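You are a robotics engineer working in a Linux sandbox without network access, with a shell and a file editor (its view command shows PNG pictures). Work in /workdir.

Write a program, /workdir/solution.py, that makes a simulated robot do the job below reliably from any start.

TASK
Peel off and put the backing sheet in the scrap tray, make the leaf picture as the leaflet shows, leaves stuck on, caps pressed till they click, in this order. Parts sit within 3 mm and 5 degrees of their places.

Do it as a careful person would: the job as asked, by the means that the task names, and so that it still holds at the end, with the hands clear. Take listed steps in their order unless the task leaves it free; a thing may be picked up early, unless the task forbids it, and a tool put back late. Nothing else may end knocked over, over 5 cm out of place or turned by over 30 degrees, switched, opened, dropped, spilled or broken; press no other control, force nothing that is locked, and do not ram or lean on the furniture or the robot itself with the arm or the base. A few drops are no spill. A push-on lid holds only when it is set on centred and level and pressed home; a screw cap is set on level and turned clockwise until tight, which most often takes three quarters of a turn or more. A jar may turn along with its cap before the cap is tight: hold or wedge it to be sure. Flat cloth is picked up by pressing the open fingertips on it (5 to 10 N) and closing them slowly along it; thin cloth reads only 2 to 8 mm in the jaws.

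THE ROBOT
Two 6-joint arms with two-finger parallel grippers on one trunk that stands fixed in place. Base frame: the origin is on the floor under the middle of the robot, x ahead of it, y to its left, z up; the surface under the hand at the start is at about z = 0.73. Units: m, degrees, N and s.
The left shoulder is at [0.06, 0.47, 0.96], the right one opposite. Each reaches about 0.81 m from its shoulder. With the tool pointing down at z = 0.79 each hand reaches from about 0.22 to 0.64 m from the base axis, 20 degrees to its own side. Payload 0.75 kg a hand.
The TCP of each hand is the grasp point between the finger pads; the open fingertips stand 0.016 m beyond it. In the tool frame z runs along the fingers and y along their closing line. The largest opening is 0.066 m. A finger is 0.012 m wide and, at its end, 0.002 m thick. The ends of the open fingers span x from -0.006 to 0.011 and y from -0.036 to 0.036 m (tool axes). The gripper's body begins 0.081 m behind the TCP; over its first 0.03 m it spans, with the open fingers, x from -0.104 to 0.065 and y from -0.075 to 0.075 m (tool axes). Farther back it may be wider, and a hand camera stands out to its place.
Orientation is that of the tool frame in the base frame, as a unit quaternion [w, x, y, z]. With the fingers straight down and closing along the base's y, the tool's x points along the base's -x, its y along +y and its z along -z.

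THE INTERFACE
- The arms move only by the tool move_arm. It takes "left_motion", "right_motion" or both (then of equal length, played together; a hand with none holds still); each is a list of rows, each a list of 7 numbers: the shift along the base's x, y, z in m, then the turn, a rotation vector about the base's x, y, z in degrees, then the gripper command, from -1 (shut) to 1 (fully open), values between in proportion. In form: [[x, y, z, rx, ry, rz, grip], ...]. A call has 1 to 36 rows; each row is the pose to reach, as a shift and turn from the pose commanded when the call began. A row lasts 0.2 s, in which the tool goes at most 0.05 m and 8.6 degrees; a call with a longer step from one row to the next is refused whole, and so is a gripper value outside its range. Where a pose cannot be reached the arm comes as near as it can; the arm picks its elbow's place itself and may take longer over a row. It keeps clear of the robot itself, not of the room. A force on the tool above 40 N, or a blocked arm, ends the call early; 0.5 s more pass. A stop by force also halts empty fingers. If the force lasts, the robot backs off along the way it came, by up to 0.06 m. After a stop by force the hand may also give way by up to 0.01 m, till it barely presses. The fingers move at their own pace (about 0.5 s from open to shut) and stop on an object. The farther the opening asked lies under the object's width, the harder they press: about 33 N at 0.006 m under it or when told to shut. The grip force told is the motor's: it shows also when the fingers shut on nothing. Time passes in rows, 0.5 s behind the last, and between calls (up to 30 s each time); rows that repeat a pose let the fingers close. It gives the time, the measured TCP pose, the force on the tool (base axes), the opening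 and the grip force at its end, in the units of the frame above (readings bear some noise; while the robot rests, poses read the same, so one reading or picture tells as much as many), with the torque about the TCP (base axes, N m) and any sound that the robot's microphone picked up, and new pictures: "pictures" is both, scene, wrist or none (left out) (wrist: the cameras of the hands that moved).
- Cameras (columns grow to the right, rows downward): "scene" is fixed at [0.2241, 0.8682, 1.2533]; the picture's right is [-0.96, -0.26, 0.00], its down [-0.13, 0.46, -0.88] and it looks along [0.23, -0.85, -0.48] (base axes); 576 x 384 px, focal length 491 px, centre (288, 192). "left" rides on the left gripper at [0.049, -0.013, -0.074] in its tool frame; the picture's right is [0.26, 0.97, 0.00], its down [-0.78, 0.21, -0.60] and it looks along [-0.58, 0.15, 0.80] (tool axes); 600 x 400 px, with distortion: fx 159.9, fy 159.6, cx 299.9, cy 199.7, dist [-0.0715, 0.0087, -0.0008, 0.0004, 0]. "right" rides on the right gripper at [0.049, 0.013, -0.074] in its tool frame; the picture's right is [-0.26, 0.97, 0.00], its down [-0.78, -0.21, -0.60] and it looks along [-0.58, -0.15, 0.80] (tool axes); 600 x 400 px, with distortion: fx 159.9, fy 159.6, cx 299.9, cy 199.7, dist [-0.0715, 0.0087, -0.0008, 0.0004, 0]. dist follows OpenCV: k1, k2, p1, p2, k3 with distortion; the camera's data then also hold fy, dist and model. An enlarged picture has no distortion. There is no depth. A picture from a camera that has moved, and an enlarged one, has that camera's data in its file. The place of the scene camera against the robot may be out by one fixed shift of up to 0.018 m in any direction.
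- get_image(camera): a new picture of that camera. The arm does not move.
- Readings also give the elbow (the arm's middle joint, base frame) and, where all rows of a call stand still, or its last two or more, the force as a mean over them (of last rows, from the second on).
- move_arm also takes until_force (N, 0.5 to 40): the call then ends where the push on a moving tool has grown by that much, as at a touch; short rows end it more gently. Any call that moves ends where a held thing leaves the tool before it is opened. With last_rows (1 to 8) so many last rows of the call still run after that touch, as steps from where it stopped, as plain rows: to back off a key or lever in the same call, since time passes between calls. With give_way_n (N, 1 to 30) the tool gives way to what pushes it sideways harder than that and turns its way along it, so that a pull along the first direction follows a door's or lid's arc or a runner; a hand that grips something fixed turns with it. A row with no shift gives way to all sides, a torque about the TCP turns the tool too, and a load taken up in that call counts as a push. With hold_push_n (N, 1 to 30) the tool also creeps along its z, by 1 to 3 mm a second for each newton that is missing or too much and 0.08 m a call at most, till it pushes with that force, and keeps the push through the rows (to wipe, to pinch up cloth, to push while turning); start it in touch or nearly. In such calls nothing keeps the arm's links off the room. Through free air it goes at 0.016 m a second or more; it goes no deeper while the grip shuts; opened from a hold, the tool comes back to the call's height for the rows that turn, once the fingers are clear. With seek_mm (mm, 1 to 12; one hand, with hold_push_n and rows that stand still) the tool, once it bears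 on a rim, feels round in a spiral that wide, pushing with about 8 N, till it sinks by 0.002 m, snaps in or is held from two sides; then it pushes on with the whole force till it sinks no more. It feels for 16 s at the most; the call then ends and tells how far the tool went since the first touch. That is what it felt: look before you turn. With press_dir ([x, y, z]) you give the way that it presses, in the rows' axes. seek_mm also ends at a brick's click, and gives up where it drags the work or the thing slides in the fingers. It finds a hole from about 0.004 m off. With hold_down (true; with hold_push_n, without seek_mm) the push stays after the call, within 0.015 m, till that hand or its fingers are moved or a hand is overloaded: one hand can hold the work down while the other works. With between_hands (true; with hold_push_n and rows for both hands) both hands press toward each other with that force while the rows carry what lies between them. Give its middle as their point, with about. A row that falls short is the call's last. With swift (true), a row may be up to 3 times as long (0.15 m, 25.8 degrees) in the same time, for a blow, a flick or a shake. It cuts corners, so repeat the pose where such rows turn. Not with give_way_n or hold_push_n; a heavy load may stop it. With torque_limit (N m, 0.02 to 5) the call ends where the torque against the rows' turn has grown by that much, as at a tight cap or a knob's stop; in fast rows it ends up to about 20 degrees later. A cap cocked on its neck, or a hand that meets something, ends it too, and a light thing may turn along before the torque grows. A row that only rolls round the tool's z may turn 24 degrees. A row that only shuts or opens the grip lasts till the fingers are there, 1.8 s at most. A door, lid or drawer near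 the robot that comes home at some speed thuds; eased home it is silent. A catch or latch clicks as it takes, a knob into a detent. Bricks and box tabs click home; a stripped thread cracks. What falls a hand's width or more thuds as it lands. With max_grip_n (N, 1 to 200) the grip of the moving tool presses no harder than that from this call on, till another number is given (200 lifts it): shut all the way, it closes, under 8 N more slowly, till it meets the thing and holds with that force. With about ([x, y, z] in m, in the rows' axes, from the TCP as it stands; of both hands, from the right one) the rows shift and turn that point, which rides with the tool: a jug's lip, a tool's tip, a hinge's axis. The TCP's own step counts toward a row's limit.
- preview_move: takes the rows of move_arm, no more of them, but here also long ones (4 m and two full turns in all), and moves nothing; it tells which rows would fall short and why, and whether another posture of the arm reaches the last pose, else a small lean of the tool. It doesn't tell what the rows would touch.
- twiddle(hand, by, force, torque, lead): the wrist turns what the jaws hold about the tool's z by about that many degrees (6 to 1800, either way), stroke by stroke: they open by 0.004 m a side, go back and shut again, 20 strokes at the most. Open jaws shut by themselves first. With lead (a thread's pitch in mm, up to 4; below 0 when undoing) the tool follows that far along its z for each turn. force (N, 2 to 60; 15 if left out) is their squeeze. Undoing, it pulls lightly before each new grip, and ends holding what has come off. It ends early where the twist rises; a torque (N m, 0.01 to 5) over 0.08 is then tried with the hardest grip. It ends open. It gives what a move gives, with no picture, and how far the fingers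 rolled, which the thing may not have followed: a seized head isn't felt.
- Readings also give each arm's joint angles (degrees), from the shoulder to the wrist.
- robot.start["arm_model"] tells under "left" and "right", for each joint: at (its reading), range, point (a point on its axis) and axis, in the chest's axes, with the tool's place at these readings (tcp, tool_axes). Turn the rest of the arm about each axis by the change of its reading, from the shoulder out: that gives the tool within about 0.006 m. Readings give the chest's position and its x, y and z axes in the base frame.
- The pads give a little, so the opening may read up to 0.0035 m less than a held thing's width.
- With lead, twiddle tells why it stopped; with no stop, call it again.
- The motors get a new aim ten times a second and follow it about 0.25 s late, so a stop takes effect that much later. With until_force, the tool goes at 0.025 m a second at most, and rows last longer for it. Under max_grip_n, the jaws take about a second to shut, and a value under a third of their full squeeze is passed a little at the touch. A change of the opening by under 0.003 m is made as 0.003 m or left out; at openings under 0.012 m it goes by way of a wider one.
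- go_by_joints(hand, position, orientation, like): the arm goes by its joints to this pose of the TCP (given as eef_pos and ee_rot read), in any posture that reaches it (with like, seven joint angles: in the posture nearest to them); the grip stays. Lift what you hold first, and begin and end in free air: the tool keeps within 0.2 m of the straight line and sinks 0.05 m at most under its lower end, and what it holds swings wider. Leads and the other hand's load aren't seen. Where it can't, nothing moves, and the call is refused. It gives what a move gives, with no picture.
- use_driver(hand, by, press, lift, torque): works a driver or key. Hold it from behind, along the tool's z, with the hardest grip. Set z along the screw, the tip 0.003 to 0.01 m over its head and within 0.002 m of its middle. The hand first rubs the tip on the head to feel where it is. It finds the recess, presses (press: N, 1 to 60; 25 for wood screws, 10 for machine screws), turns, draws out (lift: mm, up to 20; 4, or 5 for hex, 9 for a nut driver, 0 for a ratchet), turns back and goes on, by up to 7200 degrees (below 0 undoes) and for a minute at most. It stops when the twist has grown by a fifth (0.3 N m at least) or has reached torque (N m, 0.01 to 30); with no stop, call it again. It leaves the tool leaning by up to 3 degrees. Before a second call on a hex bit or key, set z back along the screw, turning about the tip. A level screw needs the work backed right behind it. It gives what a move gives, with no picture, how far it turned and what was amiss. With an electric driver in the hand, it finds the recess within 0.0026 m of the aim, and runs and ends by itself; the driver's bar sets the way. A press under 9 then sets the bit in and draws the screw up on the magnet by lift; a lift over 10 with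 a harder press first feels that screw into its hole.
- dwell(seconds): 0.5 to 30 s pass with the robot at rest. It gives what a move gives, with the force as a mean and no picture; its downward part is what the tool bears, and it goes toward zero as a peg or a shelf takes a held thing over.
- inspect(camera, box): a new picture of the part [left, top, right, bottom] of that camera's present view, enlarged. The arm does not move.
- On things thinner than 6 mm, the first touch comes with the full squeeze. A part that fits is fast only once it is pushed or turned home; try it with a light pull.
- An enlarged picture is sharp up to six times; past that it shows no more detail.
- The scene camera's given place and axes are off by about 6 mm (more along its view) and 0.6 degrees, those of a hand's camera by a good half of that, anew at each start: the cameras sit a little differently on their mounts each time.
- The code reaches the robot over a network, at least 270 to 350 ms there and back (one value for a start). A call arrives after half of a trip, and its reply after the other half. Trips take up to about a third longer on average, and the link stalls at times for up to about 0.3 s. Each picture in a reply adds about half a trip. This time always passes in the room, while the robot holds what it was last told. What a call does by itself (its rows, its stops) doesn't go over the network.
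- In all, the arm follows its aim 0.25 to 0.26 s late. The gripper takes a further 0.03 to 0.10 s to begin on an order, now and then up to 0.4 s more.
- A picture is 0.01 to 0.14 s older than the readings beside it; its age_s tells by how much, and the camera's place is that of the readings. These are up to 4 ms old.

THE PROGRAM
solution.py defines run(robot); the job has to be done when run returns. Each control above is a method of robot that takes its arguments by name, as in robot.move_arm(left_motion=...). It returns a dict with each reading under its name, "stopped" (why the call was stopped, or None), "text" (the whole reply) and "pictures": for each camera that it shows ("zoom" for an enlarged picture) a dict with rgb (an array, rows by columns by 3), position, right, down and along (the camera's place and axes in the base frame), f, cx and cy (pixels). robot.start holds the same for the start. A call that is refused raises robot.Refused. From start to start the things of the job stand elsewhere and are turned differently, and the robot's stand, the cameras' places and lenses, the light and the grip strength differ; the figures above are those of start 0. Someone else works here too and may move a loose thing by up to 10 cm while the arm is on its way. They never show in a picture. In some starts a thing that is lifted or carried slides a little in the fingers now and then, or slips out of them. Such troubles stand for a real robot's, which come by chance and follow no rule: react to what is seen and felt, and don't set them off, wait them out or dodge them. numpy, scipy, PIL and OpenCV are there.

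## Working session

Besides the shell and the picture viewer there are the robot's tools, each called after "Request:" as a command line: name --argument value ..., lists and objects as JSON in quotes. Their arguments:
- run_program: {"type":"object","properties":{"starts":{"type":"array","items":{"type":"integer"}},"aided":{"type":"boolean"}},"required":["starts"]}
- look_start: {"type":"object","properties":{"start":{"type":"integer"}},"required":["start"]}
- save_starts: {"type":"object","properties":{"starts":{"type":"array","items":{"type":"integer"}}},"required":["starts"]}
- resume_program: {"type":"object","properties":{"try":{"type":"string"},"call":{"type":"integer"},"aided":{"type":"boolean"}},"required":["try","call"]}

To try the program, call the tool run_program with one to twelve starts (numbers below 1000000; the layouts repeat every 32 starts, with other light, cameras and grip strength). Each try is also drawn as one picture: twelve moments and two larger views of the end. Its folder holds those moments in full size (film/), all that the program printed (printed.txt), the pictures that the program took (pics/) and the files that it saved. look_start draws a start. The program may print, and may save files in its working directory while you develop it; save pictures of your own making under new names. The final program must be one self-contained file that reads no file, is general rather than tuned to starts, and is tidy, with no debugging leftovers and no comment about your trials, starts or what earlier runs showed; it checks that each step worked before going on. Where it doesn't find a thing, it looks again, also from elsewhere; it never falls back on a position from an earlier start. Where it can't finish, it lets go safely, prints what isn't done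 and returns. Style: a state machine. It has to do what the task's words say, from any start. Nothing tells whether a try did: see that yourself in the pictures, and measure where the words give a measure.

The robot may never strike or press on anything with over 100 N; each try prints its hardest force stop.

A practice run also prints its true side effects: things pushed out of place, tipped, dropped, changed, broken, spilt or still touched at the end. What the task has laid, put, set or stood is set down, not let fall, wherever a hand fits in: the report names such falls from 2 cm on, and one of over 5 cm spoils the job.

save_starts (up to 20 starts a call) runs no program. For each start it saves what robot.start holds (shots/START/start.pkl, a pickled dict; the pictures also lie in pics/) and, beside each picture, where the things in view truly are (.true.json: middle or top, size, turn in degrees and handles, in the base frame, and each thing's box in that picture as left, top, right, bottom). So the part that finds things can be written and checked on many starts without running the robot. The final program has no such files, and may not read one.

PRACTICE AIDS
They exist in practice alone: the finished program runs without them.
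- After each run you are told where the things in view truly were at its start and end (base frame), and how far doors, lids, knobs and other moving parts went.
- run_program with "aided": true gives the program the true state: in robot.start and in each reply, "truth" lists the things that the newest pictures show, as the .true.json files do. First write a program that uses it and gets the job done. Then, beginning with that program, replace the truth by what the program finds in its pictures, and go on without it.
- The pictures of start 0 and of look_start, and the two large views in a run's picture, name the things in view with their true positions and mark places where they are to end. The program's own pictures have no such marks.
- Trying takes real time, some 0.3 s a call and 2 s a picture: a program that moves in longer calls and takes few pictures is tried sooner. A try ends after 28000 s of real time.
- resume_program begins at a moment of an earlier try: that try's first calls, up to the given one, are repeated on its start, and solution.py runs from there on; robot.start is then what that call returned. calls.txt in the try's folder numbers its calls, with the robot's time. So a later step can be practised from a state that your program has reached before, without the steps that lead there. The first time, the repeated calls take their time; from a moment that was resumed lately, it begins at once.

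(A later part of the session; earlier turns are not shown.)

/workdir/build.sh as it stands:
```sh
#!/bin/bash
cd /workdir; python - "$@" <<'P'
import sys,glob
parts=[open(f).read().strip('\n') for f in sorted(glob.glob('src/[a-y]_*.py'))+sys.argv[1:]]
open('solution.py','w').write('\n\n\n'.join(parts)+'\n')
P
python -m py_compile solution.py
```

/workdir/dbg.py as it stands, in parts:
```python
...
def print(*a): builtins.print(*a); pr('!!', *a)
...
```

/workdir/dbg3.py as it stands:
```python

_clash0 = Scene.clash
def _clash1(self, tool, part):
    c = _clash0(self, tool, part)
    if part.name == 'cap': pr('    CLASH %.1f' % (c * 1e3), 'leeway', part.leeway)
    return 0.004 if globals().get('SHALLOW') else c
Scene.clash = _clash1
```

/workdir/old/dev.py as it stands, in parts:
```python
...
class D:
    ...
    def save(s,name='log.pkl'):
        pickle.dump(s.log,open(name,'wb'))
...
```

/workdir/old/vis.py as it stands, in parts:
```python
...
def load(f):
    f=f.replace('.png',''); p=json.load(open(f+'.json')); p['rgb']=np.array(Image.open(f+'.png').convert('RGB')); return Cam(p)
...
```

View /workdir/runs/067_start266/film.png

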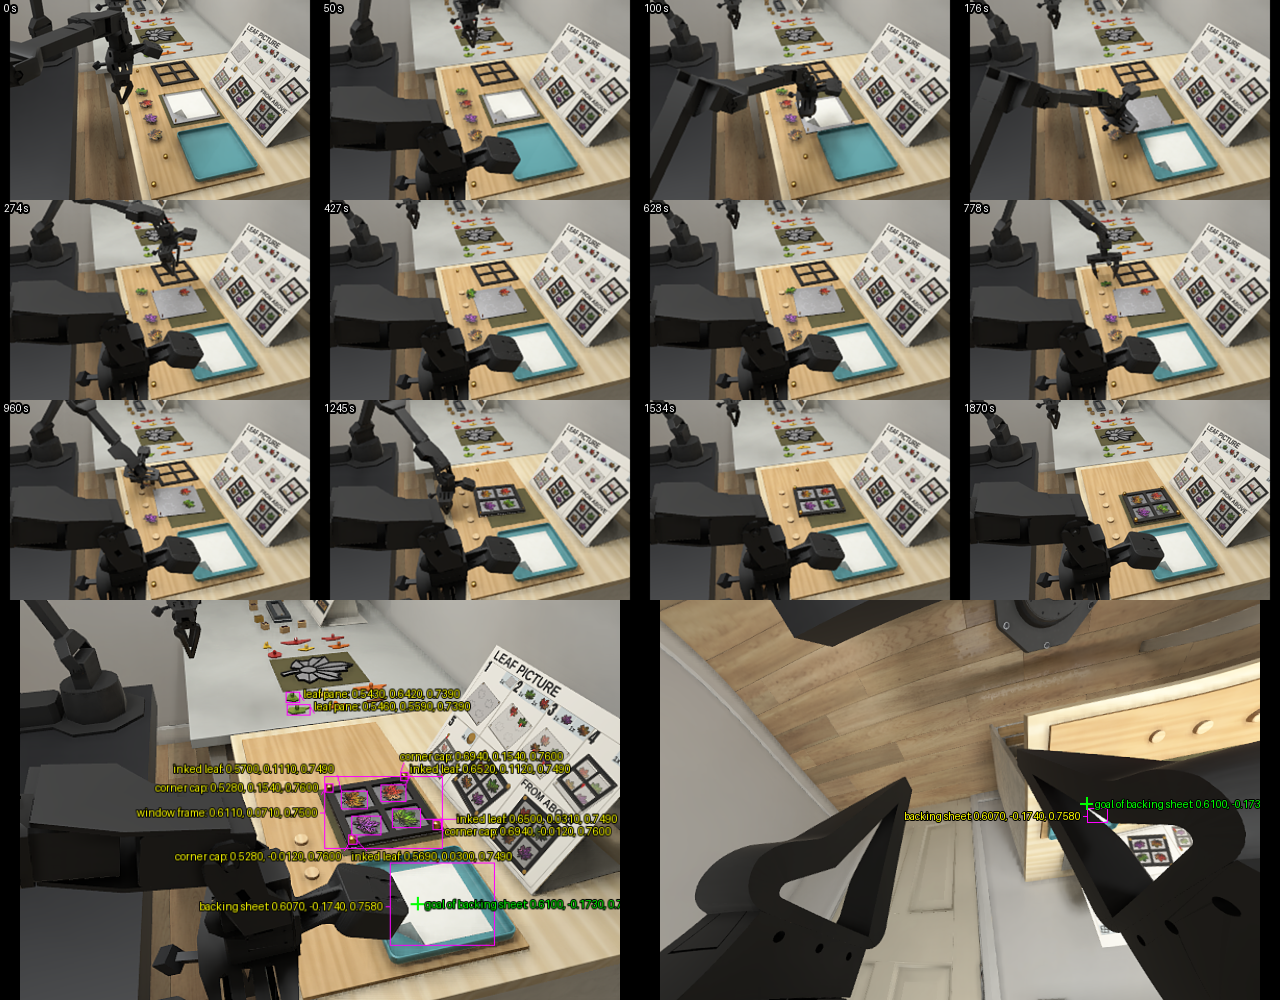

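Request:
run_program --starts '[274,275,276,277,278,279,280,281,282,283,284,285]' --aided false

```text
start 274: the program ran to its end; ended at 1130 s after 802 calls; force stops 0; side effects: none; picture: runs/068_start274/film.png
truly, at the start (base frame, m): backing sheet middle [0.51, 0.022, 0.761], turned -90.0 degrees; scrap tray top [0.51, -0.223, 0.743], turned -90.0 degrees; inked leaf middle [0.34, 0.067, 0.75], turned -102.0 degrees; inked leaf middle [0.34, 0.157, 0.75], turned -75.0 degrees; inked leaf middle [0.34, -0.113, 0.75], turned -82.0 degrees; inked leaf middle [0.34, -0.023, 0.75], turned -110.0 degrees; window frame middle [0.51, 0.272, 0.743], turned -88.0 degrees; corner cap middle [0.349, 0.361, 0.745], turned -67.0 degrees; corner cap middle [0.388, 0.318, 0.745], turned 60.0 degrees; corner cap middle [0.376, -0.246, 0.745], turned -161.0 degrees; corner cap middle [0.294, -0.203, 0.745], turned -114.0 degrees; scrap tray middle [0.51, -0.223, 0.749], turned -90.0 degrees; picture work board middle [0.45, 0.022, 0.738], turned -90.0 degrees; foil panel middle [0.51, 0.022, 0.751], turned -90.0 degrees; leaf picture leaflet middle [0.758, -0.067, 0.863], turned -93.0 degrees
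truly, at the end (base frame, m): backing sheet middle [0.509, -0.225, 0.758], turned -90.0 degrees; scrap tray top [0.51, -0.223, 0.743], turned -90.0 degrees; inked leaf middle [0.551, 0.062, 0.749], turned -66.0 degrees; inked leaf middle [0.549, -0.02, 0.749], turned -116.0 degrees; inked leaf middle [0.469, 0.063, 0.749], turned -51.0 degrees; inked leaf middle [0.467, -0.018, 0.749], turned -125.0 degrees; window frame middle [0.509, 0.022, 0.75], turned -90.0 degrees; corner cap middle [0.427, 0.106, 0.76], turned -93.0 degrees; corner cap middle [0.593, 0.104, 0.76], turned 106.0 degrees; corner cap middle [0.592, -0.062, 0.76], turned -77.0 degrees; corner cap middle [0.426, -0.06, 0.76], turned -141.0 degrees; leaf pane middle [0.446, 0.508, 0.739], turned 0.0 degrees; leaf pane middle [0.443, 0.592, 0.739], turned -94.0 degrees; leaf pane middle [0.551, 0.497, 0.739], turned 144.0 degrees; leaf pane middle [0.545, 0.574, 0.739], turned 38.0 degrees; scrap tray middle [0.51, -0.223, 0.749], turned -90.0 degrees
Setback: the purple leaf lies off its place
Setback: the purple leaf lies off its place
The leaf picture is finished.

start 275: the program ran to its end; ended at 1063 s after 759 calls; force stops 0; side effects: none; picture: runs/068_start275/film.png
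truly, at the start (base frame, m): backing sheet middle [0.51, 0.022, 0.761], turned -90.0 degrees; scrap tray top [0.51, -0.223, 0.743], turned -90.0 degrees; inked leaf middle [0.34, 0.067, 0.75], turned -102.0 degrees; inked leaf middle [0.34, 0.157, 0.75], turned -75.0 degrees; inked leaf middle [0.34, -0.113, 0.75], turned -82.0 degrees; inked leaf middle [0.34, -0.023, 0.75], turned -110.0 degrees; window frame middle [0.51, 0.272, 0.743], turned -88.0 degrees; corner cap middle [0.281, 0.103, 0.745], turned 92.0 degrees; corner cap middle [0.277, 0.04, 0.745], turned -130.0 degrees; corner cap middle [0.353, -0.352, 0.736], turned -13.0 degrees; corner cap middle [0.261, -0.024, 0.736], turned -166.0 degrees; picture work board middle [0.45, 0.022, 0.738], turned -90.0 degrees; foil panel middle [0.51, 0.022, 0.751], turned -90.0 degrees; scrap tray middle [0.51, -0.223, 0.749], turned -90.0 degrees; leaf pane middle [0.446, 0.508, 0.739], turned 0.0 degrees; leaf pane middle [0.552, 0.496, 0.739], turned 144.0 degrees
truly, at the end (base frame, m): backing sheet middle [0.51, -0.226, 0.758], turned -89.0 degrees; scrap tray top [0.51, -0.223, 0.743], turned -90.0 degrees; inked leaf middle [0.551, 0.063, 0.749], turned -64.0 degrees; inked leaf middle [0.552, -0.018, 0.749], turned -115.0 degrees; inked leaf middle [0.469, 0.064, 0.749], turned -50.0 degrees; inked leaf middle [0.47, -0.018, 0.749], turned -125.0 degrees; window frame middle [0.511, 0.022, 0.75], turned -90.0 degrees; corner cap middle [0.428, 0.105, 0.76], turned 92.0 degrees; corner cap middle [0.594, 0.106, 0.76], turned -100.0 degrees; corner cap middle [0.428, -0.061, 0.76], turned -14.0 degrees; corner cap middle [0.594, -0.06, 0.76], turned 115.0 degrees; leaf pane middle [0.446, 0.508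, 0.739], turned 0.0 degrees; leaf pane middle [0.444, 0.592, 0.739], turned -94.0 degrees; leaf pane middle [0.552, 0.496, 0.739], turned 144.0 degrees; leaf pane middle [0.545, 0.574, 0.739], turned 38.0 degrees; scrap tray middle [0.51, -0.223, 0.749], turned -90.0 degrees
Setback: the left hand doesn't get where it should
The leaf picture is finished.

start 276: the program ran to its end; ended at 917 s after 672 calls; force stops 0; side effects: none; picture: runs/068_start276/film.png
truly, at the start (base frame, m): backing sheet middle [0.46, -0.028, 0.761], turned -90.0 degrees; scrap tray top [0.46, -0.273, 0.743], turned -90.0 degrees; inked leaf middle [0.29, 0.017, 0.75], turned -102.0 degrees; inked leaf middle [0.29, 0.107, 0.75], turned -75.0 degrees; inked leaf middle [0.29, -0.163, 0.75], turned -82.0 degrees; inked leaf middle [0.29, -0.073, 0.75], turned -110.0 degrees; window frame middle [0.46, 0.222, 0.743], turned -88.0 degrees; corner cap middle [0.309, 0.299, 0.745], turned 138.0 degrees; corner cap middle [0.208, -0.07, 0.736], turned 0.0 degrees; corner cap middle [0.252, -0.226, 0.745], turned 11.0 degrees; corner cap middle [0.294, -0.37, 0.745], turned 5.0 degrees; picture work board middle [0.4, -0.028, 0.738], turned -90.0 degrees; scrap tray middle [0.46, -0.273, 0.749], turned -90.0 degrees; foil panel middle [0.46, -0.028, 0.751], turned -90.0 degrees; leaf picture leaflet middle [0.716, -0.099, 0.863], turned -93.0 degrees
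truly, at the end (base frame, m): backing sheet middle [0.458, -0.276, 0.758], turned -90.0 degrees; scrap tray top [0.46, -0.273, 0.743], turned -90.0 degrees; inked leaf middle [0.502, 0.011, 0.749], turned -65.0 degrees; inked leaf middle [0.501, -0.069, 0.749], turned -115.0 degrees; inked leaf middle [0.42, 0.012, 0.749], turned -50.0 degrees; inked leaf middle [0.42, -0.069, 0.749], turned -125.0 degrees; window frame middle [0.461, -0.028, 0.75], turned -90.0 degrees; corner cap middle [0.377, 0.055, 0.76], turned 113.0 degrees; corner cap middle [0.543, 0.054, 0.76], turned -73.0 degrees; corner cap middle [0.543, -0.112, 0.76], turned -50.0 degrees; corner cap middle [0.377, -0.111, 0.76], turned 22.0 degrees; leaf pane middle [0.394, 0.542, 0.739], turned -94.0 degrees; scrap tray middle [0.46, -0.273, 0.749], turned -90.0 degrees; leaf pane middle [0.502, 0.446, 0.739], turned 144.0 degrees; leaf pane middle [0.495, 0.524, 0.739], turned 38.0 degrees; leaf frame middle [0.51, 0.708, 0.736], turned -90.0 degrees
The leaf picture is finished.

start 277: the program ran to its end; ended at 1272 s after 924 calls; force stops 0; side effects: none; picture: runs/068_start277/film.png
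truly, at the start (base frame, m): backing sheet middle [0.56, 0.022, 0.761], turned -90.0 degrees; scrap tray top [0.56, -0.223, 0.743], turned -90.0 degrees; inked leaf middle [0.39, 0.067, 0.75], turned -102.0 degrees; inked leaf middle [0.39, 0.157, 0.75], turned -75.0 degrees; inked leaf middle [0.39, -0.113, 0.75], turned -82.0 degrees; inked leaf middle [0.39, -0.023, 0.75], turned -110.0 degrees; window frame middle [0.56, 0.272, 0.743], turned -88.0 degrees; corner cap middle [0.406, 0.348, 0.745], turned 160.0 degrees; corner cap middle [0.332, 0.202, 0.745], turned -78.0 degrees; corner cap middle [0.343, -0.211, 0.745], turned 159.0 degrees; corner cap middle [0.436, -0.246, 0.745], turned -94.0 degrees; picture work board middle [0.5, 0.022, 0.738], turned -90.0 degrees; scrap tray middle [0.56, -0.223, 0.749], turned -90.0 degrees; foil panel middle [0.56, 0.022, 0.751], turned -90.0 degrees
truly, at the end (base frame, m): backing sheet middle [0.559, -0.226, 0.758], turned -90.0 degrees; scrap tray top [0.56, -0.223, 0.743], turned -90.0 degrees; inked leaf middle [0.599, 0.064, 0.749], turned -65.0 degrees; inked leaf middle [0.601, -0.017, 0.749], turned -115.0 degrees; inked leaf middle [0.519, 0.064, 0.749], turned -50.0 degrees; inked leaf middle [0.518, -0.017, 0.749], turned -125.0 degrees; window frame middle [0.56, 0.023, 0.75], turned -90.0 degrees; corner cap middle [0.476, 0.105, 0.76], turned 140.0 degrees; corner cap middle [0.642, 0.106, 0.76], turned -157.0 degrees; corner cap middle [0.643, -0.06, 0.76], turned -132.0 degrees; corner cap middle [0.477, -0.061, 0.76], turned -64.0 degrees; leaf pane middle [0.496, 0.508, 0.739], turned 0.0 degrees; leaf pane middle [0.494, 0.592, 0.739], turned -94.0 degrees; leaf pane middle [0.602, 0.496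, 0.739], turned 144.0 degrees; leaf pane middle [0.595, 0.574, 0.739], turned 38.0 degrees; scrap tray middle [0.56, -0.223, 0.749], turned -90.0 degrees
Setback: the red leaf has shifted in the fingers
Setback: the green leaf lies off its place
Setback: the left arm was stopped: stopped in row 7 (left hand): the held thing left the tool; the commanded pose is now the measured one
The leaf picture is finished.

start 278: the program ran to its end; ended at 1766 s after 1209 calls; force stops 0; side effects: none; picture: runs/068_start278/film.png
truly, at the start (base frame, m): backing sheet middle [0.51, 0.122, 0.761], turned -90.0 degrees; scrap tray top [0.51, -0.123, 0.743], turned -90.0 degrees; inked leaf middle [0.34, 0.167, 0.75], turned -102.0 degrees; inked leaf middle [0.34, 0.257, 0.75], turned -75.0 degrees; inked leaf middle [0.34, -0.013, 0.75], turned -82.0 degrees; inked leaf middle [0.34, 0.077, 0.75], turned -110.0 degrees; window frame middle [0.51, 0.372, 0.743], turned -88.0 degrees; corner cap middle [0.296, 0.396, 0.745], turned -67.0 degrees; corner cap middle [0.262, 0.379, 0.736], turned 6.0 degrees; corner cap middle [0.384, -0.134, 0.745], turned -118.0 degrees; corner cap middle [0.365, -0.219, 0.745], turned 19.0 degrees; scrap tray middle [0.51, -0.123, 0.749], turned -90.0 degrees; picture work board middle [0.45, 0.122, 0.738], turned -90.0 degrees; foil panel middle [0.51, 0.122, 0.751], turned -90.0 degrees
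truly, at the end (base frame, m): backing sheet middle [0.508, -0.126, 0.758], turned -90.0 degrees; scrap tray top [0.51, -0.123, 0.743], turned -90.0 degrees; inked leaf middle [0.551, 0.163, 0.749], turned -65.0 degrees; inked leaf middle [0.551, 0.082, 0.749], turned -115.0 degrees; inked leaf middle [0.47, 0.163, 0.749], turned -51.0 degrees; inked leaf middle [0.468, 0.082, 0.749], turned -125.0 degrees; window frame middle [0.511, 0.122, 0.75], turned -90.0 degrees; corner cap middle [0.593, 0.205, 0.76], turned -172.0 degrees; corner cap middle [0.427, 0.206, 0.76], turned -17.0 degrees; corner cap middle [0.383, -0.105, 0.745], turned -115.0 degrees; corner cap middle [0.426, 0.04, 0.76], turned 2.0 degrees; leaf pane middle [0.446, 0.608, 0.739], turned 0.0 degrees; leaf pane middle [0.443, 0.692, 0.739], turned -94.0 degrees; leaf pane middle [0.551, 0.597, 0.739], turned 144.0 degrees; picture work board middle [0.45, 0.122, 0.738], turned -90.0 degrees; scrap tray middle [0.51, -0.123, 0.749], turned -90.0 degrees
Setback: the panel doesn't show where it was
Setback: the panel doesn't show where it was
Setback: the panel doesn't show where it was
Setback: the panel doesn't show where it was
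Setback: the panel doesn't show where it was
Setback: the panel doesn't show where it was
Setback: the panel doesn't show where it was
Setback: the panel doesn't show where it was
Setback: the panel doesn't show where it was
Setback: the panel doesn't show where it was
Setback: the panel doesn't show where it was
Setback: the panel doesn't show where it was
Not done: cap.

start 279: the program ran to its end; ended at 1171 s after 883 calls; force stops 0; side effects: none; picture: runs/068_start279/film.png
truly, at the start (base frame, m): backing sheet middle [0.51, 0.022, 0.761], turned -90.0 degrees; scrap tray top [0.491, -0.224, 0.743], turned -180.0 degrees; inked leaf middle [0.34, 0.067, 0.75], turned -102.0 degrees; inked leaf middle [0.34, 0.157, 0.75], turned -75.0 degrees; inked leaf middle [0.34, -0.113, 0.75], turned -82.0 degrees; inked leaf middle [0.34, -0.023, 0.75], turned -110.0 degrees; window frame middle [0.51, 0.272, 0.743], turned -88.0 degrees; corner cap middle [0.26, -0.018, 0.737], turned 85.0 degrees; corner cap middle [0.306, 0.393, 0.736], turned -175.0 degrees; corner cap middle [0.334, -0.347, 0.736], turned 83.0 degrees; corner cap middle [0.363, -0.286, 0.745], turned -91.0 degrees; picture work board middle [0.45, 0.022, 0.738], turned -90.0 degrees; foil panel middle [0.51, 0.022, 0.751], turned -90.0 degrees; scrap tray middle [0.491, -0.224, 0.749], turned -180.0 degrees
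truly, at the end (base frame, m): backing sheet middle [0.49, -0.226, 0.758], turned -90.0 degrees; scrap tray top [0.491, -0.224, 0.743], turned -180.0 degrees; inked leaf middle [0.551, 0.062, 0.749], turned -65.0 degrees; inked leaf middle [0.549, -0.02, 0.749], turned -116.0 degrees; inked leaf middle [0.468, 0.062, 0.749], turned -51.0 degrees; inked leaf middle [0.468, -0.02, 0.749], turned -125.0 degrees; window frame middle [0.509, 0.021, 0.75], turned -90.0 degrees; corner cap middle [0.427, 0.104, 0.76], turned 19.0 degrees; corner cap middle [0.593, 0.104, 0.76], turned -115.0 degrees; corner cap middle [0.592, -0.062, 0.76], turned 33.0 degrees; corner cap middle [0.426, -0.062, 0.76], turned -70.0 degrees; leaf pane middle [0.551, 0.497, 0.739], turned 144.0 degrees; scrap tray middle [0.491, -0.224, 0.749], turned -180.0 degrees
Setback: the cap lies otherwise than it seemed
The leaf picture is finished.

start 280: the program ran to its end; ended at 1024 s after 767 calls; force stops 0; side effects: none; picture: runs/068_start280/film.png
truly, at the start (base frame, m): backing sheet middle [0.51, -0.078, 0.761], turned -90.0 degrees; scrap tray top [0.51, -0.323, 0.743], turned -90.0 degrees; inked leaf middle [0.34, -0.033, 0.75], turned -102.0 degrees; inked leaf middle [0.34, 0.057, 0.75], turned -75.0 degrees; inked leaf middle [0.34, -0.213, 0.75], turned -82.0 degrees; inked leaf middle [0.34, -0.123, 0.75], turned -110.0 degrees; window frame middle [0.51, 0.172, 0.743], turned -88.0 degrees; corner cap middle [0.262, 0.019, 0.736], turned 79.0 degrees; corner cap middle [0.33, 0.163, 0.745], turned -56.0 degrees; corner cap middle [0.381, -0.278, 0.745], turned -22.0 degrees; corner cap middle [0.296, -0.403, 0.745], turned 19.0 degrees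; scrap tray middle [0.51, -0.323, 0.749], turned -90.0 degrees; picture work board middle [0.45, -0.078, 0.738], turned -90.0 degrees; foil panel middle [0.51, -0.078, 0.751], turned -90.0 degrees; leaf pane middle [0.446, 0.408, 0.739], turned 0.0 degrees
truly, at the end (base frame, m): backing sheet middle [0.508, -0.324, 0.758], turned -90.0 degrees; scrap tray top [0.51, -0.323, 0.743], turned -90.0 degrees; inked leaf middle [0.55, -0.037, 0.749], turned -65.0 degrees; inked leaf middle [0.551, -0.118, 0.749], turned -115.0 degrees; inked leaf middle [0.469, -0.037, 0.749], turned -50.0 degrees; inked leaf middle [0.47, -0.119, 0.749], turned -125.0 degrees; window frame middle [0.51, -0.077, 0.75], turned -90.0 degrees; corner cap middle [0.428, 0.005, 0.76], turned 108.0 degrees; corner cap middle [0.594, 0.005, 0.76], turned -119.0 degrees; corner cap middle [0.428, -0.161, 0.76], turned -4.0 degrees; corner cap middle [0.594, -0.161, 0.76], turned 128.0 degrees; leaf pane middle [0.446, 0.408, 0.739], turned 0.0 degrees; leaf pane middle [0.443, 0.492, 0.739], turned -94.0 degrees; scrap tray middle [0.51, -0.323, 0.749], turned -90.0 degrees; leaf frame middle [0.56, 0.659, 0.736], turned -90.0 degrees; large silicone mat middle [0.56, 0.66, 0.731], turned -90.0 degrees
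Setback: the purple leaf doesn't show at its place
The leaf picture is finished.

start 281: the program ran to its end; ended at 1114 s after 810 calls; force stops 0; side effects: none; picture: runs/068_start281/film.png
truly, at the start (base frame, m): backing sheet middle [0.56, -0.078, 0.761], turned -90.0 degrees; scrap tray top [0.56, -0.323, 0.743], turned -90.0 degrees; inked leaf middle [0.39, -0.033, 0.75], turned -102.0 degrees; inked leaf middle [0.39, 0.057, 0.75], turned -75.0 degrees; inked leaf middle [0.39, -0.213, 0.75], turned -82.0 degrees; inked leaf middle [0.39, -0.123, 0.75], turned -110.0 degrees; window frame middle [0.56, 0.172, 0.743], turned -88.0 degrees; corner cap middle [0.36, 0.154, 0.745], turned -3.0 degrees; corner cap middle [0.414, 0.183, 0.745], turned 13.0 degrees; corner cap middle [0.354, -0.422, 0.745], turned 17.0 degrees; corner cap middle [0.428, -0.408, 0.745], turned -2.0 degrees; scrap tray middle [0.56, -0.323, 0.749], turned -90.0 degrees; picture work board middle [0.5, -0.078, 0.738], turned -90.0 degrees; foil panel middle [0.56, -0.078, 0.751], turned -90.0 degrees
truly, at the end (base frame, m): backing sheet middle [0.56, -0.324, 0.758], turned -89.0 degrees; scrap tray top [0.56, -0.323, 0.743], turned -90.0 degrees; inked leaf middle [0.602, -0.038, 0.749], turned -65.0 degrees; inked leaf middle [0.602, -0.119, 0.749], turned -115.0 degrees; inked leaf middle [0.52, -0.038, 0.749], turned -50.0 degrees; inked leaf middle [0.521, -0.118, 0.749], turned -125.0 degrees; window frame middle [0.562, -0.079, 0.75], turned -90.0 degrees; corner cap middle [0.478, 0.005, 0.76], turned -3.0 degrees; corner cap middle [0.644, 0.005, 0.76], turned -57.0 degrees; corner cap middle [0.478, -0.161, 0.76], turned 56.0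 degrees; corner cap middle [0.644, -0.161, 0.76], turned 106.0 degrees; scrap tray middle [0.56, -0.323, 0.749], turned -90.0 degrees
Setback: the right hand doesn't get where it should
The leaf picture is finished.

start 282: the program ran to its end; ended at 980 s after 727 calls; force stops 0; side effects: none; picture: runs/068_start282/film.png
truly, at the start (base frame, m): backing sheet middle [0.51, 0.072, 0.761], turned -90.0 degrees; scrap tray top [0.51, -0.173, 0.743], turned -90.0 degrees; inked leaf middle [0.34, 0.117, 0.75], turned -102.0 degrees; inked leaf middle [0.34, 0.207, 0.75], turned -75.0 degrees; inked leaf middle [0.34, -0.063, 0.75], turned -82.0 degrees; inked leaf middle [0.34, 0.027, 0.75], turned -110.0 degrees; window frame middle [0.51, 0.322, 0.743], turned -88.0 degrees; corner cap middle [0.318, 0.443, 0.736], turned 139.0 degrees; corner cap middle [0.3, 0.286, 0.745], turned -114.0 degrees; corner cap middle [0.385, -0.223, 0.745], turned 114.0 degrees; corner cap middle [0.279, -0.208, 0.745], turned 124.0 degrees; scrap tray middle [0.51, -0.173, 0.749], turned -90.0 degrees; picture work board middle [0.45, 0.072, 0.738], turned -90.0 degrees; foil panel middle [0.51, 0.072, 0.751], turned -90.0 degrees; leaf pane middle [0.446, 0.558, 0.739], turned 0.0 degrees; leaf pane middle [0.552, 0.546, 0.739], turned 144.0 degrees
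truly, at the end (base frame, m): backing sheet middle [0.509, -0.177, 0.758], turned -90.0 degrees; scrap tray top [0.51, -0.173, 0.743], turned -90.0 degrees; inked leaf middle [0.55, 0.112, 0.749], turned -65.0 degrees; inked leaf middle [0.55, 0.029, 0.749], turned -115.0 degrees; inked leaf middle [0.468, 0.111, 0.749], turned -51.0 degrees; inked leaf middle [0.468, 0.031, 0.749], turned -125.0 degrees; window frame middle [0.51, 0.07, 0.75], turned -90.0 degrees; corner cap middle [0.593, 0.154, 0.76], turned -159.0 degrees; corner cap middle [0.427, 0.154, 0.76], turned -121.0 degrees; corner cap middle [0.593, -0.012, 0.76], turned -155.0 degrees; corner cap middle [0.427, -0.012, 0.76], turned 106.0 degrees; leaf pane middle [0.446, 0.558, 0.739], turned 0.0 degrees; leaf pane middle [0.552, 0.546, 0.739], turned 144.0 degrees; leaf pane middle [0.545, 0.624, 0.739], turned 38.0 degrees; scrap tray middle [0.51, -0.173, 0.749], turned -90.0 degrees
The leaf picture is finished.

start 283: the program ran to its end; ended at 1034 s after 751 calls; force stops 0; side effects: none; picture: runs/068_start283/film.png
truly, at the start (base frame, m): backing sheet middle [0.51, 0.022, 0.761], turned -90.0 degrees; scrap tray top [0.51, -0.223, 0.743], turned -90.0 degrees; inked leaf middle [0.34, 0.067, 0.75], turned -102.0 degrees; inked leaf middle [0.34, 0.157, 0.75], turned -75.0 degrees; inked leaf middle [0.34, -0.113, 0.75], turned -82.0 degrees; inked leaf middle [0.34, -0.023, 0.75], turned -110.0 degrees; window frame middle [0.51, 0.272, 0.743], turned -88.0 degrees; corner cap middle [0.32, 0.336, 0.745], turned 103.0 degrees; corner cap middle [0.382, 0.256, 0.745], turned -157.0 degrees; corner cap middle [0.261, 0.1, 0.736], turned 32.0 degrees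; corner cap middle [0.334, -0.332, 0.745], turned 153.0 degrees; picture work board middle [0.45, 0.022, 0.738], turned -90.0 degrees; foil panel middle [0.51, 0.022, 0.751], turned -90.0 degrees; scrap tray middle [0.51, -0.223, 0.749], turned -90.0 degrees
truly, at the end (base frame, m): backing sheet middle [0.509, -0.226, 0.758], turned -90.0 degrees; scrap tray top [0.51, -0.223, 0.743], turned -90.0 degrees; inked leaf middle [0.55, 0.063, 0.749], turned -65.0 degrees; inked leaf middle [0.55, -0.018, 0.749], turned -115.0 degrees; inked leaf middle [0.469, 0.063, 0.749], turned -50.0 degrees; inked leaf middle [0.469, -0.018, 0.749], turned -125.0 degrees; window frame middle [0.51, 0.022, 0.75], turned -90.0 degrees; corner cap middle [0.592, 0.106, 0.76], turned 22.0 degrees; corner cap middle [0.593, -0.06, 0.76], turned 92.0 degrees; corner cap middle [0.426, 0.105, 0.76], turned 28.0 degrees; corner cap middle [0.427, -0.061, 0.76], turned 157.0 degrees; scrap tray middle [0.51, -0.223, 0.749], turned -90.0 degrees; leaf pane middle [0.552, 0.496, 0.739], turned 144.0 degrees
Setback: the left arm was stopped: stopped in row 4 (left hand): the held thing left the tool; the commanded pose is now the measured one
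The leaf picture is finished.

start 284: the program ran to its end; ended at 1092 s after 765 calls; force stops 0; side effects: none; picture: runs/068_start284/film.png
truly, at the start (base frame, m): backing sheet middle [0.46, -0.028, 0.761], turned -90.0 degrees; scrap tray top [0.46, -0.273, 0.743], turned -90.0 degrees; inked leaf middle [0.29, 0.017, 0.75], turned -102.0 degrees; inked leaf middle [0.29, 0.107, 0.75], turned -75.0 degrees; inked leaf middle [0.29, -0.163, 0.75], turned -82.0 degrees; inked leaf middle [0.29, -0.073, 0.75], turned -110.0 degrees; window frame middle [0.46, 0.222, 0.743], turned -88.0 degrees; corner cap middle [0.275, 0.188, 0.745], turned -144.0 degrees; corner cap middle [0.229, 0.309, 0.745], turned -47.0 degrees; corner cap middle [0.248, -0.301, 0.745], turned -91.0 degrees; corner cap middle [0.206, -0.113, 0.736], turned -60.0 degrees; picture work board middle [0.4, -0.028, 0.738], turned -90.0 degrees; foil panel middle [0.46, -0.028, 0.751], turned -90.0 degrees; scrap tray middle [0.46, -0.273, 0.749], turned -90.0 degrees; leaf picture leaflet middle [0.723, -0.006, 0.863], turned -83.0 degrees; leaf pane middle [0.396, 0.458, 0.739], turned 0.0 degrees
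truly, at the end (base frame, m): backing sheet middle [0.459, -0.273, 0.758], turned -90.0 degrees; scrap tray top [0.46, -0.273, 0.743], turned -90.0 degrees; inked leaf middle [0.502, 0.012, 0.749], turned -65.0 degrees; inked leaf middle [0.501, -0.069, 0.749], turned -114.0 degrees; inked leaf middle [0.419, 0.012, 0.749], turned -49.0 degrees; inked leaf middle [0.42, -0.07, 0.749], turned -125.0 degrees; window frame middle [0.461, -0.028, 0.75], turned -90.0 degrees; corner cap middle [0.377, 0.054, 0.76], turned -158.0 degrees; corner cap middle [0.543, 0.055, 0.76], turned 22.0 degrees; corner cap middle [0.378, -0.112, 0.76], turned -73.0 degrees; corner cap middle [0.544, -0.111, 0.76], turned -117.0 degrees; leaf pane middle [0.396, 0.458, 0.739], turned 0.0 degrees; leaf pane middle [0.394, 0.542, 0.739], turned -94.0 degrees; scrap tray middle [0.46, -0.273, 0.749], turned -90.0 degrees; leaf pane middle [0.502, 0.446, 0.739], turned 144.0 degrees; leaf pane middle [0.495, 0.524, 0.739], turned 38.0 degrees
The leaf picture is finished.

start 285: the program ran to its end; ended at 1077 s after 779 calls; force stops 0; side effects: none; picture: runs/068_start285/film.png
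truly, at the start (base frame, m): backing sheet middle [0.46, -0.028, 0.761], turned -90.0 degrees; scrap tray top [0.46, -0.273, 0.743], turned -90.0 degrees; inked leaf middle [0.29, 0.017, 0.75], turned -102.0 degrees; inked leaf middle [0.29, 0.107, 0.75], turned -75.0 degrees; inked leaf middle [0.29, -0.163, 0.75], turned -82.0 degrees; inked leaf middle [0.29, -0.073, 0.75], turned -110.0 degrees; window frame middle [0.46, 0.222, 0.743], turned -88.0 degrees; corner cap middle [0.216, 0.108, 0.739], turned 63.0 degrees; corner cap middle [0.258, 0.312, 0.745], turned -150.0 degrees; corner cap middle [0.217, -0.178, 0.736], turned -45.0 degrees; corner cap middle [0.317, -0.305, 0.745], turned 83.0 degrees; scrap tray middle [0.46, -0.273, 0.749], turned -90.0 degrees; picture work board middle [0.4, -0.028, 0.738], turned -90.0 degrees; foil panel middle [0.46, -0.028, 0.751], turned -90.0 degrees; leaf picture leaflet middle [0.747, -0.068, 0.863], turned -80.0 degrees
truly, at the end (base frame, m): backing sheet middle [0.458, -0.275, 0.758], turned -90.0 degrees; scrap tray top [0.46, -0.273, 0.743], turned -90.0 degrees; inked leaf middle [0.501, 0.014, 0.749], turned -65.0 degrees; inked leaf middle [0.501, -0.069, 0.749], turned -114.0 degrees; inked leaf middle [0.419, 0.014, 0.749], turned -50.0 degrees; inked leaf middle [0.419, -0.067, 0.749], turned -125.0 degrees; window frame middle [0.461, -0.028, 0.75], turned -90.0 degrees; corner cap middle [0.543, 0.056, 0.76], turned 42.0 degrees; corner cap middle [0.377, 0.056, 0.76], turned -149.0 degrees; corner cap middle [0.543, -0.11, 0.76], turned -44.0 degrees; corner cap middle [0.377, -0.11, 0.76], turned 104.0 degrees; leaf pane middle [0.396, 0.458, 0.739], turned 0.0 degrees; leaf pane middle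 [0.394, 0.542, 0.739], turned -94.0 degrees; leaf pane middle [0.502, 0.446, 0.739], turned 144.0 degrees; leaf pane middle [0.495, 0.524, 0.739], turned 38.0 degrees; scrap tray middle [0.46, -0.273, 0.749], turned -90.0 degrees
The leaf picture is finished.
```

```bash
cd /workdir; cp solution.py old/solution_final_068.py; python - <<'P'
from PIL import Image, ImageDraw
import json,glob
d='runs/068_start278/pics/'
L=[]
for f in sorted(glob.glob(d+'*.json'),key=lambda f:int(f.split('/')[-1].split('_')[0])):
    n=f.split('/')[-1][:-5]; k=int(n.split('_')[0])
    if 'zoom' not in n and k>=640:
        j=json.load(open(f)); L.append('%s %s'%(n,[round(v*1000) for v in j['position']]))
print('; '.join(L[:64]))
P
./build.sh dbg.py dbg3.py
```

```text
640_left [501, 181, 858]; 646_right [332, -59, 808]; 650_right [334, -61, 793]; 655_right [337, -61, 781]; 663_right [501, -67, 803]; 669_right [492, -74, 805]; 680_right [491, -74, 805]; 695_right [308, -187, 963]; 702_right [333, -57, 814]; 706_right [335, -57, 792]; 711_right [335, -58, 780]; 721_right [499, -66, 805]; 727_right [492, -74, 804]; 736_right [491, -74, 804]; 738_right [491, -74, 804]; 753_right [490, -75, 802]; 767_right [308, -184, 962]; 774_right [333, -53, 814]; 777_right [334, -54, 793]; 782_right [336, -54, 780]; 790_right [498, -65, 803]; 795_right [492, -74, 804]; 810_right [308, -181, 965]; 818_right [334, -52, 814]; 822_right [334, -52, 792]; 828_right [336, -52, 780]; 836_right [495, -68, 803]; 843_right [488, -76, 802]; 857_right [310, 27, 1057]; 861_right [240, 1, 972]; 865_right [256, -251, 992]; 872_right [333, -49, 813]; 875_right [334, -49, 791]; 879_right [336, -52, 779]; 887_right [502, -79, 802]; 901_right [314, -179, 964]; 908_right [336, -48, 815]; 911_right [336, -48, 792]; 916_right [335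, -48, 780]; 924_right [493, -69, 804]; 934_right [488, -75, 808]; 948_right [308, -175, 963]; 955_right [335, -44, 815]; 959_right [334, -46, 792]; 963_right [336, -45, 780]; 972_right [501, -79, 803]; 984_right [308, -172, 964]; 990_right [337, -39, 816]; 994_right [334, -41, 791]; 1001_right [335, -40, 780]; 1009_right [502, -78, 804]; 1023_right [308, 26, 1067]; 1027_right [244, 6, 989]; 1031_right [256, -249, 992]; 1038_right [334, -36, 811]; 1041_right [333, -39, 793]; 1045_right [334, -39, 779]; 1053_right [491, -68, 803]; 1060_right [485, -77, 802]; 1070_right [484, -78, 802]; 1083_right [304, -168, 960]; 1089_right [334, -34, 814]; 1093_right [334, -36, 794]; 1097_right [333, -35, 781]
```

View /workdir/runs/068_start278/film.png

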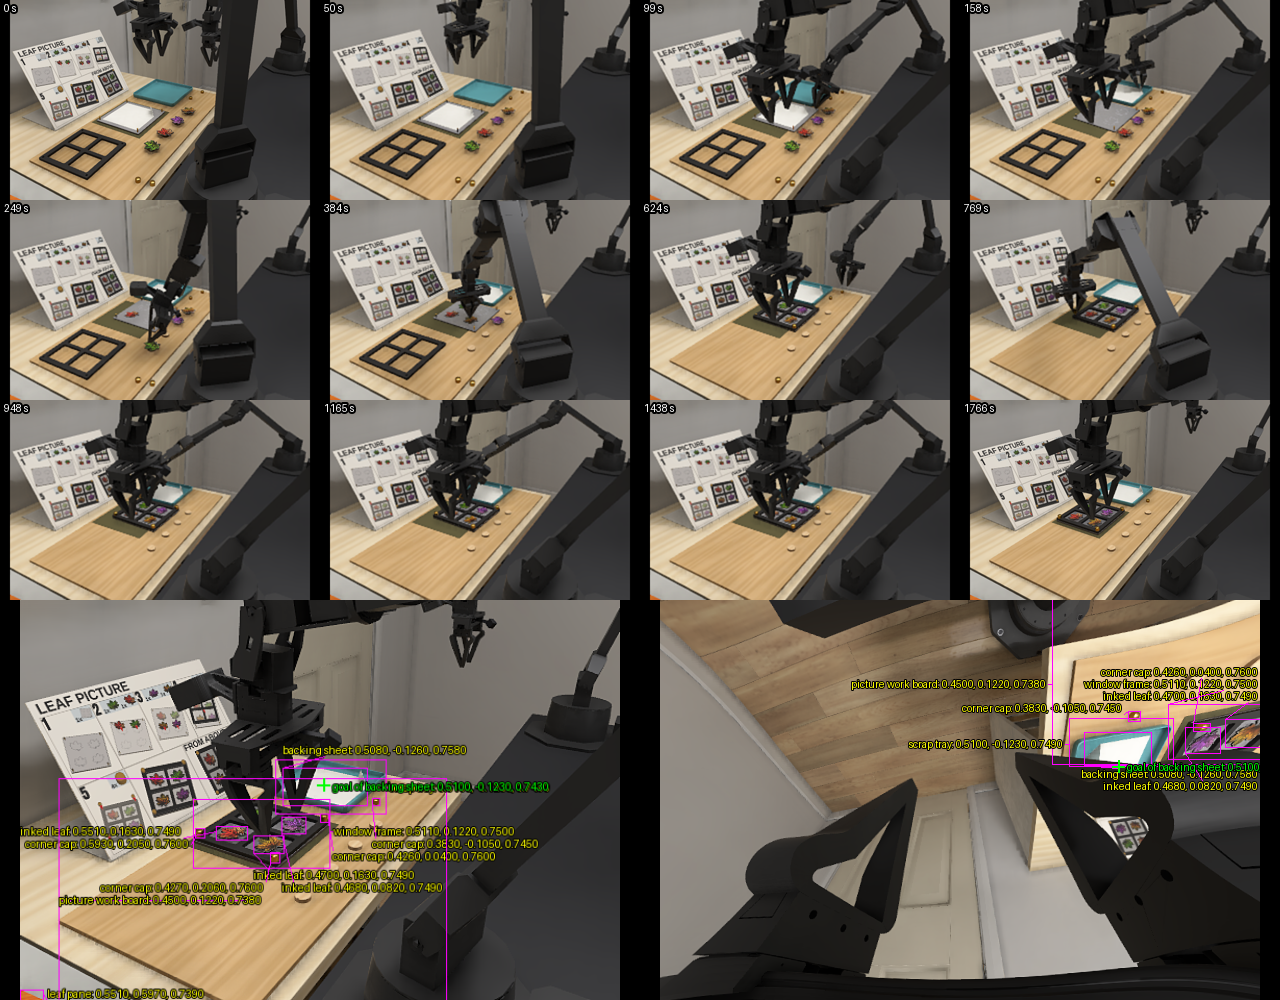

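```bash
cd /workdir; python - <<'P'
from PIL import Image
import os
d='runs/068_start278/pics/'
names=['663_right','664_zoom','680_right','681_zoom','887_right','888_zoom']
W=Image.new('RGB',(2*600,3*400))
for i,n in enumerate(names):
    if os.path.exists(d+n+'.png'): W.paste(Image.open(d+n+'.png').convert('RGB').resize((600,400)),((i%2)*600,(i//2)*400))
W.save('/tmp/m.png')
P
cat vv.py
```

```text
import sys
from lab import *
run=sorted(glob.glob('runs/'+sys.argv[1]))[0]; R=records(run)
idx=eval('np.r_[%s]'%sys.argv[2])
sheet([drawn(loadview(R[i]),'h' in sys.argv[3:],'n' not in sys.argv[3:]) for i in idx if i<len(R)],3 if len(idx) not in (2,4) else 2,scale=.75 if len(idx)>6 else 1)
```

View /tmp/m.png

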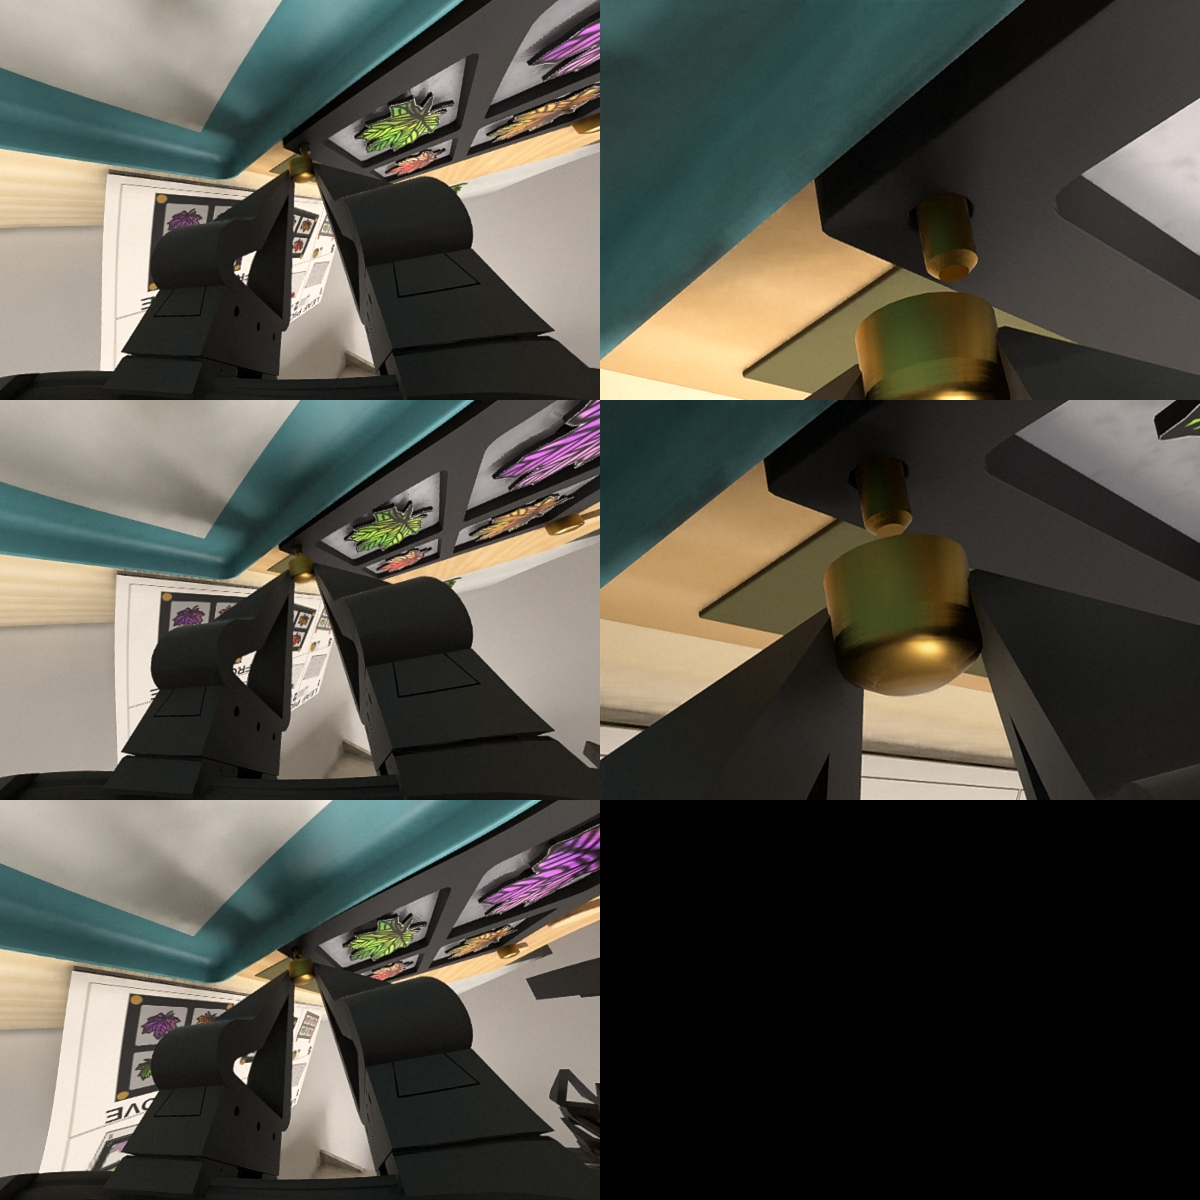

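Request:
run_program --starts '[278]' --aided false

```text
start 278: the program ran to its end; ended at 1223 s after 872 calls; force stops 0; side effects: none; picture: runs/069_start278/film.png
truly, at the start (base frame, m): backing sheet middle [0.51, 0.122, 0.761], turned -90.0 degrees; scrap tray top [0.51, -0.123, 0.743], turned -90.0 degrees; inked leaf middle [0.34, 0.167, 0.75], turned -102.0 degrees; inked leaf middle [0.34, 0.257, 0.75], turned -75.0 degrees; inked leaf middle [0.34, -0.013, 0.75], turned -82.0 degrees; inked leaf middle [0.34, 0.077, 0.75], turned -110.0 degrees; window frame middle [0.51, 0.372, 0.743], turned -88.0 degrees; corner cap middle [0.296, 0.396, 0.745], turned -67.0 degrees; corner cap middle [0.262, 0.379, 0.736], turned 6.0 degrees; corner cap middle [0.384, -0.134, 0.745], turned -118.0 degrees; corner cap middle [0.365, -0.219, 0.745], turned 19.0 degrees; scrap tray middle [0.51, -0.123, 0.749], turned -90.0 degrees; picture work board middle [0.45, 0.122, 0.738], turned -90.0 degrees; foil panel middle [0.51, 0.122, 0.751], turned -90.0 degrees
truly, at the end (base frame, m): backing sheet middle [0.507, -0.126, 0.758], turned -90.0 degrees; scrap tray top [0.51, -0.123, 0.743], turned -90.0 degrees; inked leaf middle [0.551, 0.162, 0.749], turned -65.0 degrees; inked leaf middle [0.549, 0.081, 0.749], turned -116.0 degrees; inked leaf middle [0.468, 0.163, 0.749], turned -50.0 degrees; inked leaf middle [0.467, 0.082, 0.749], turned -125.0 degrees; window frame middle [0.508, 0.121, 0.75], turned -90.0 degrees; corner cap middle [0.592, 0.204, 0.76], turned -177.0 degrees; corner cap middle [0.426, 0.205, 0.76], turned -29.0 degrees; corner cap middle [0.591, 0.038, 0.76], turned -10.0 degrees; corner cap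 middle [0.425, 0.039, 0.76], turned -1.0 degrees; leaf pane middle [0.446, 0.608, 0.739], turned 0.0 degrees; leaf pane middle [0.443, 0.692, 0.739], turned -94.0 degrees; leaf pane middle [0.551, 0.597, 0.739], turned 144.0 degrees; picture work board middle [0.45, 0.122, 0.738], turned -90.0 degrees; scrap tray middle [0.51, -0.123, 0.749], turned -90.0 degrees
Setback: the left arm was stopped: stopped in row 5 (left hand): the held thing left the tool; the commanded pose is now the measured one
Setback: the left hand doesn't get where it should
Setback: the purple leaf doesn't show at its place
Setback: the panel doesn't show where it was
Setback: the panel doesn't show where it was
The leaf picture is finished.
```

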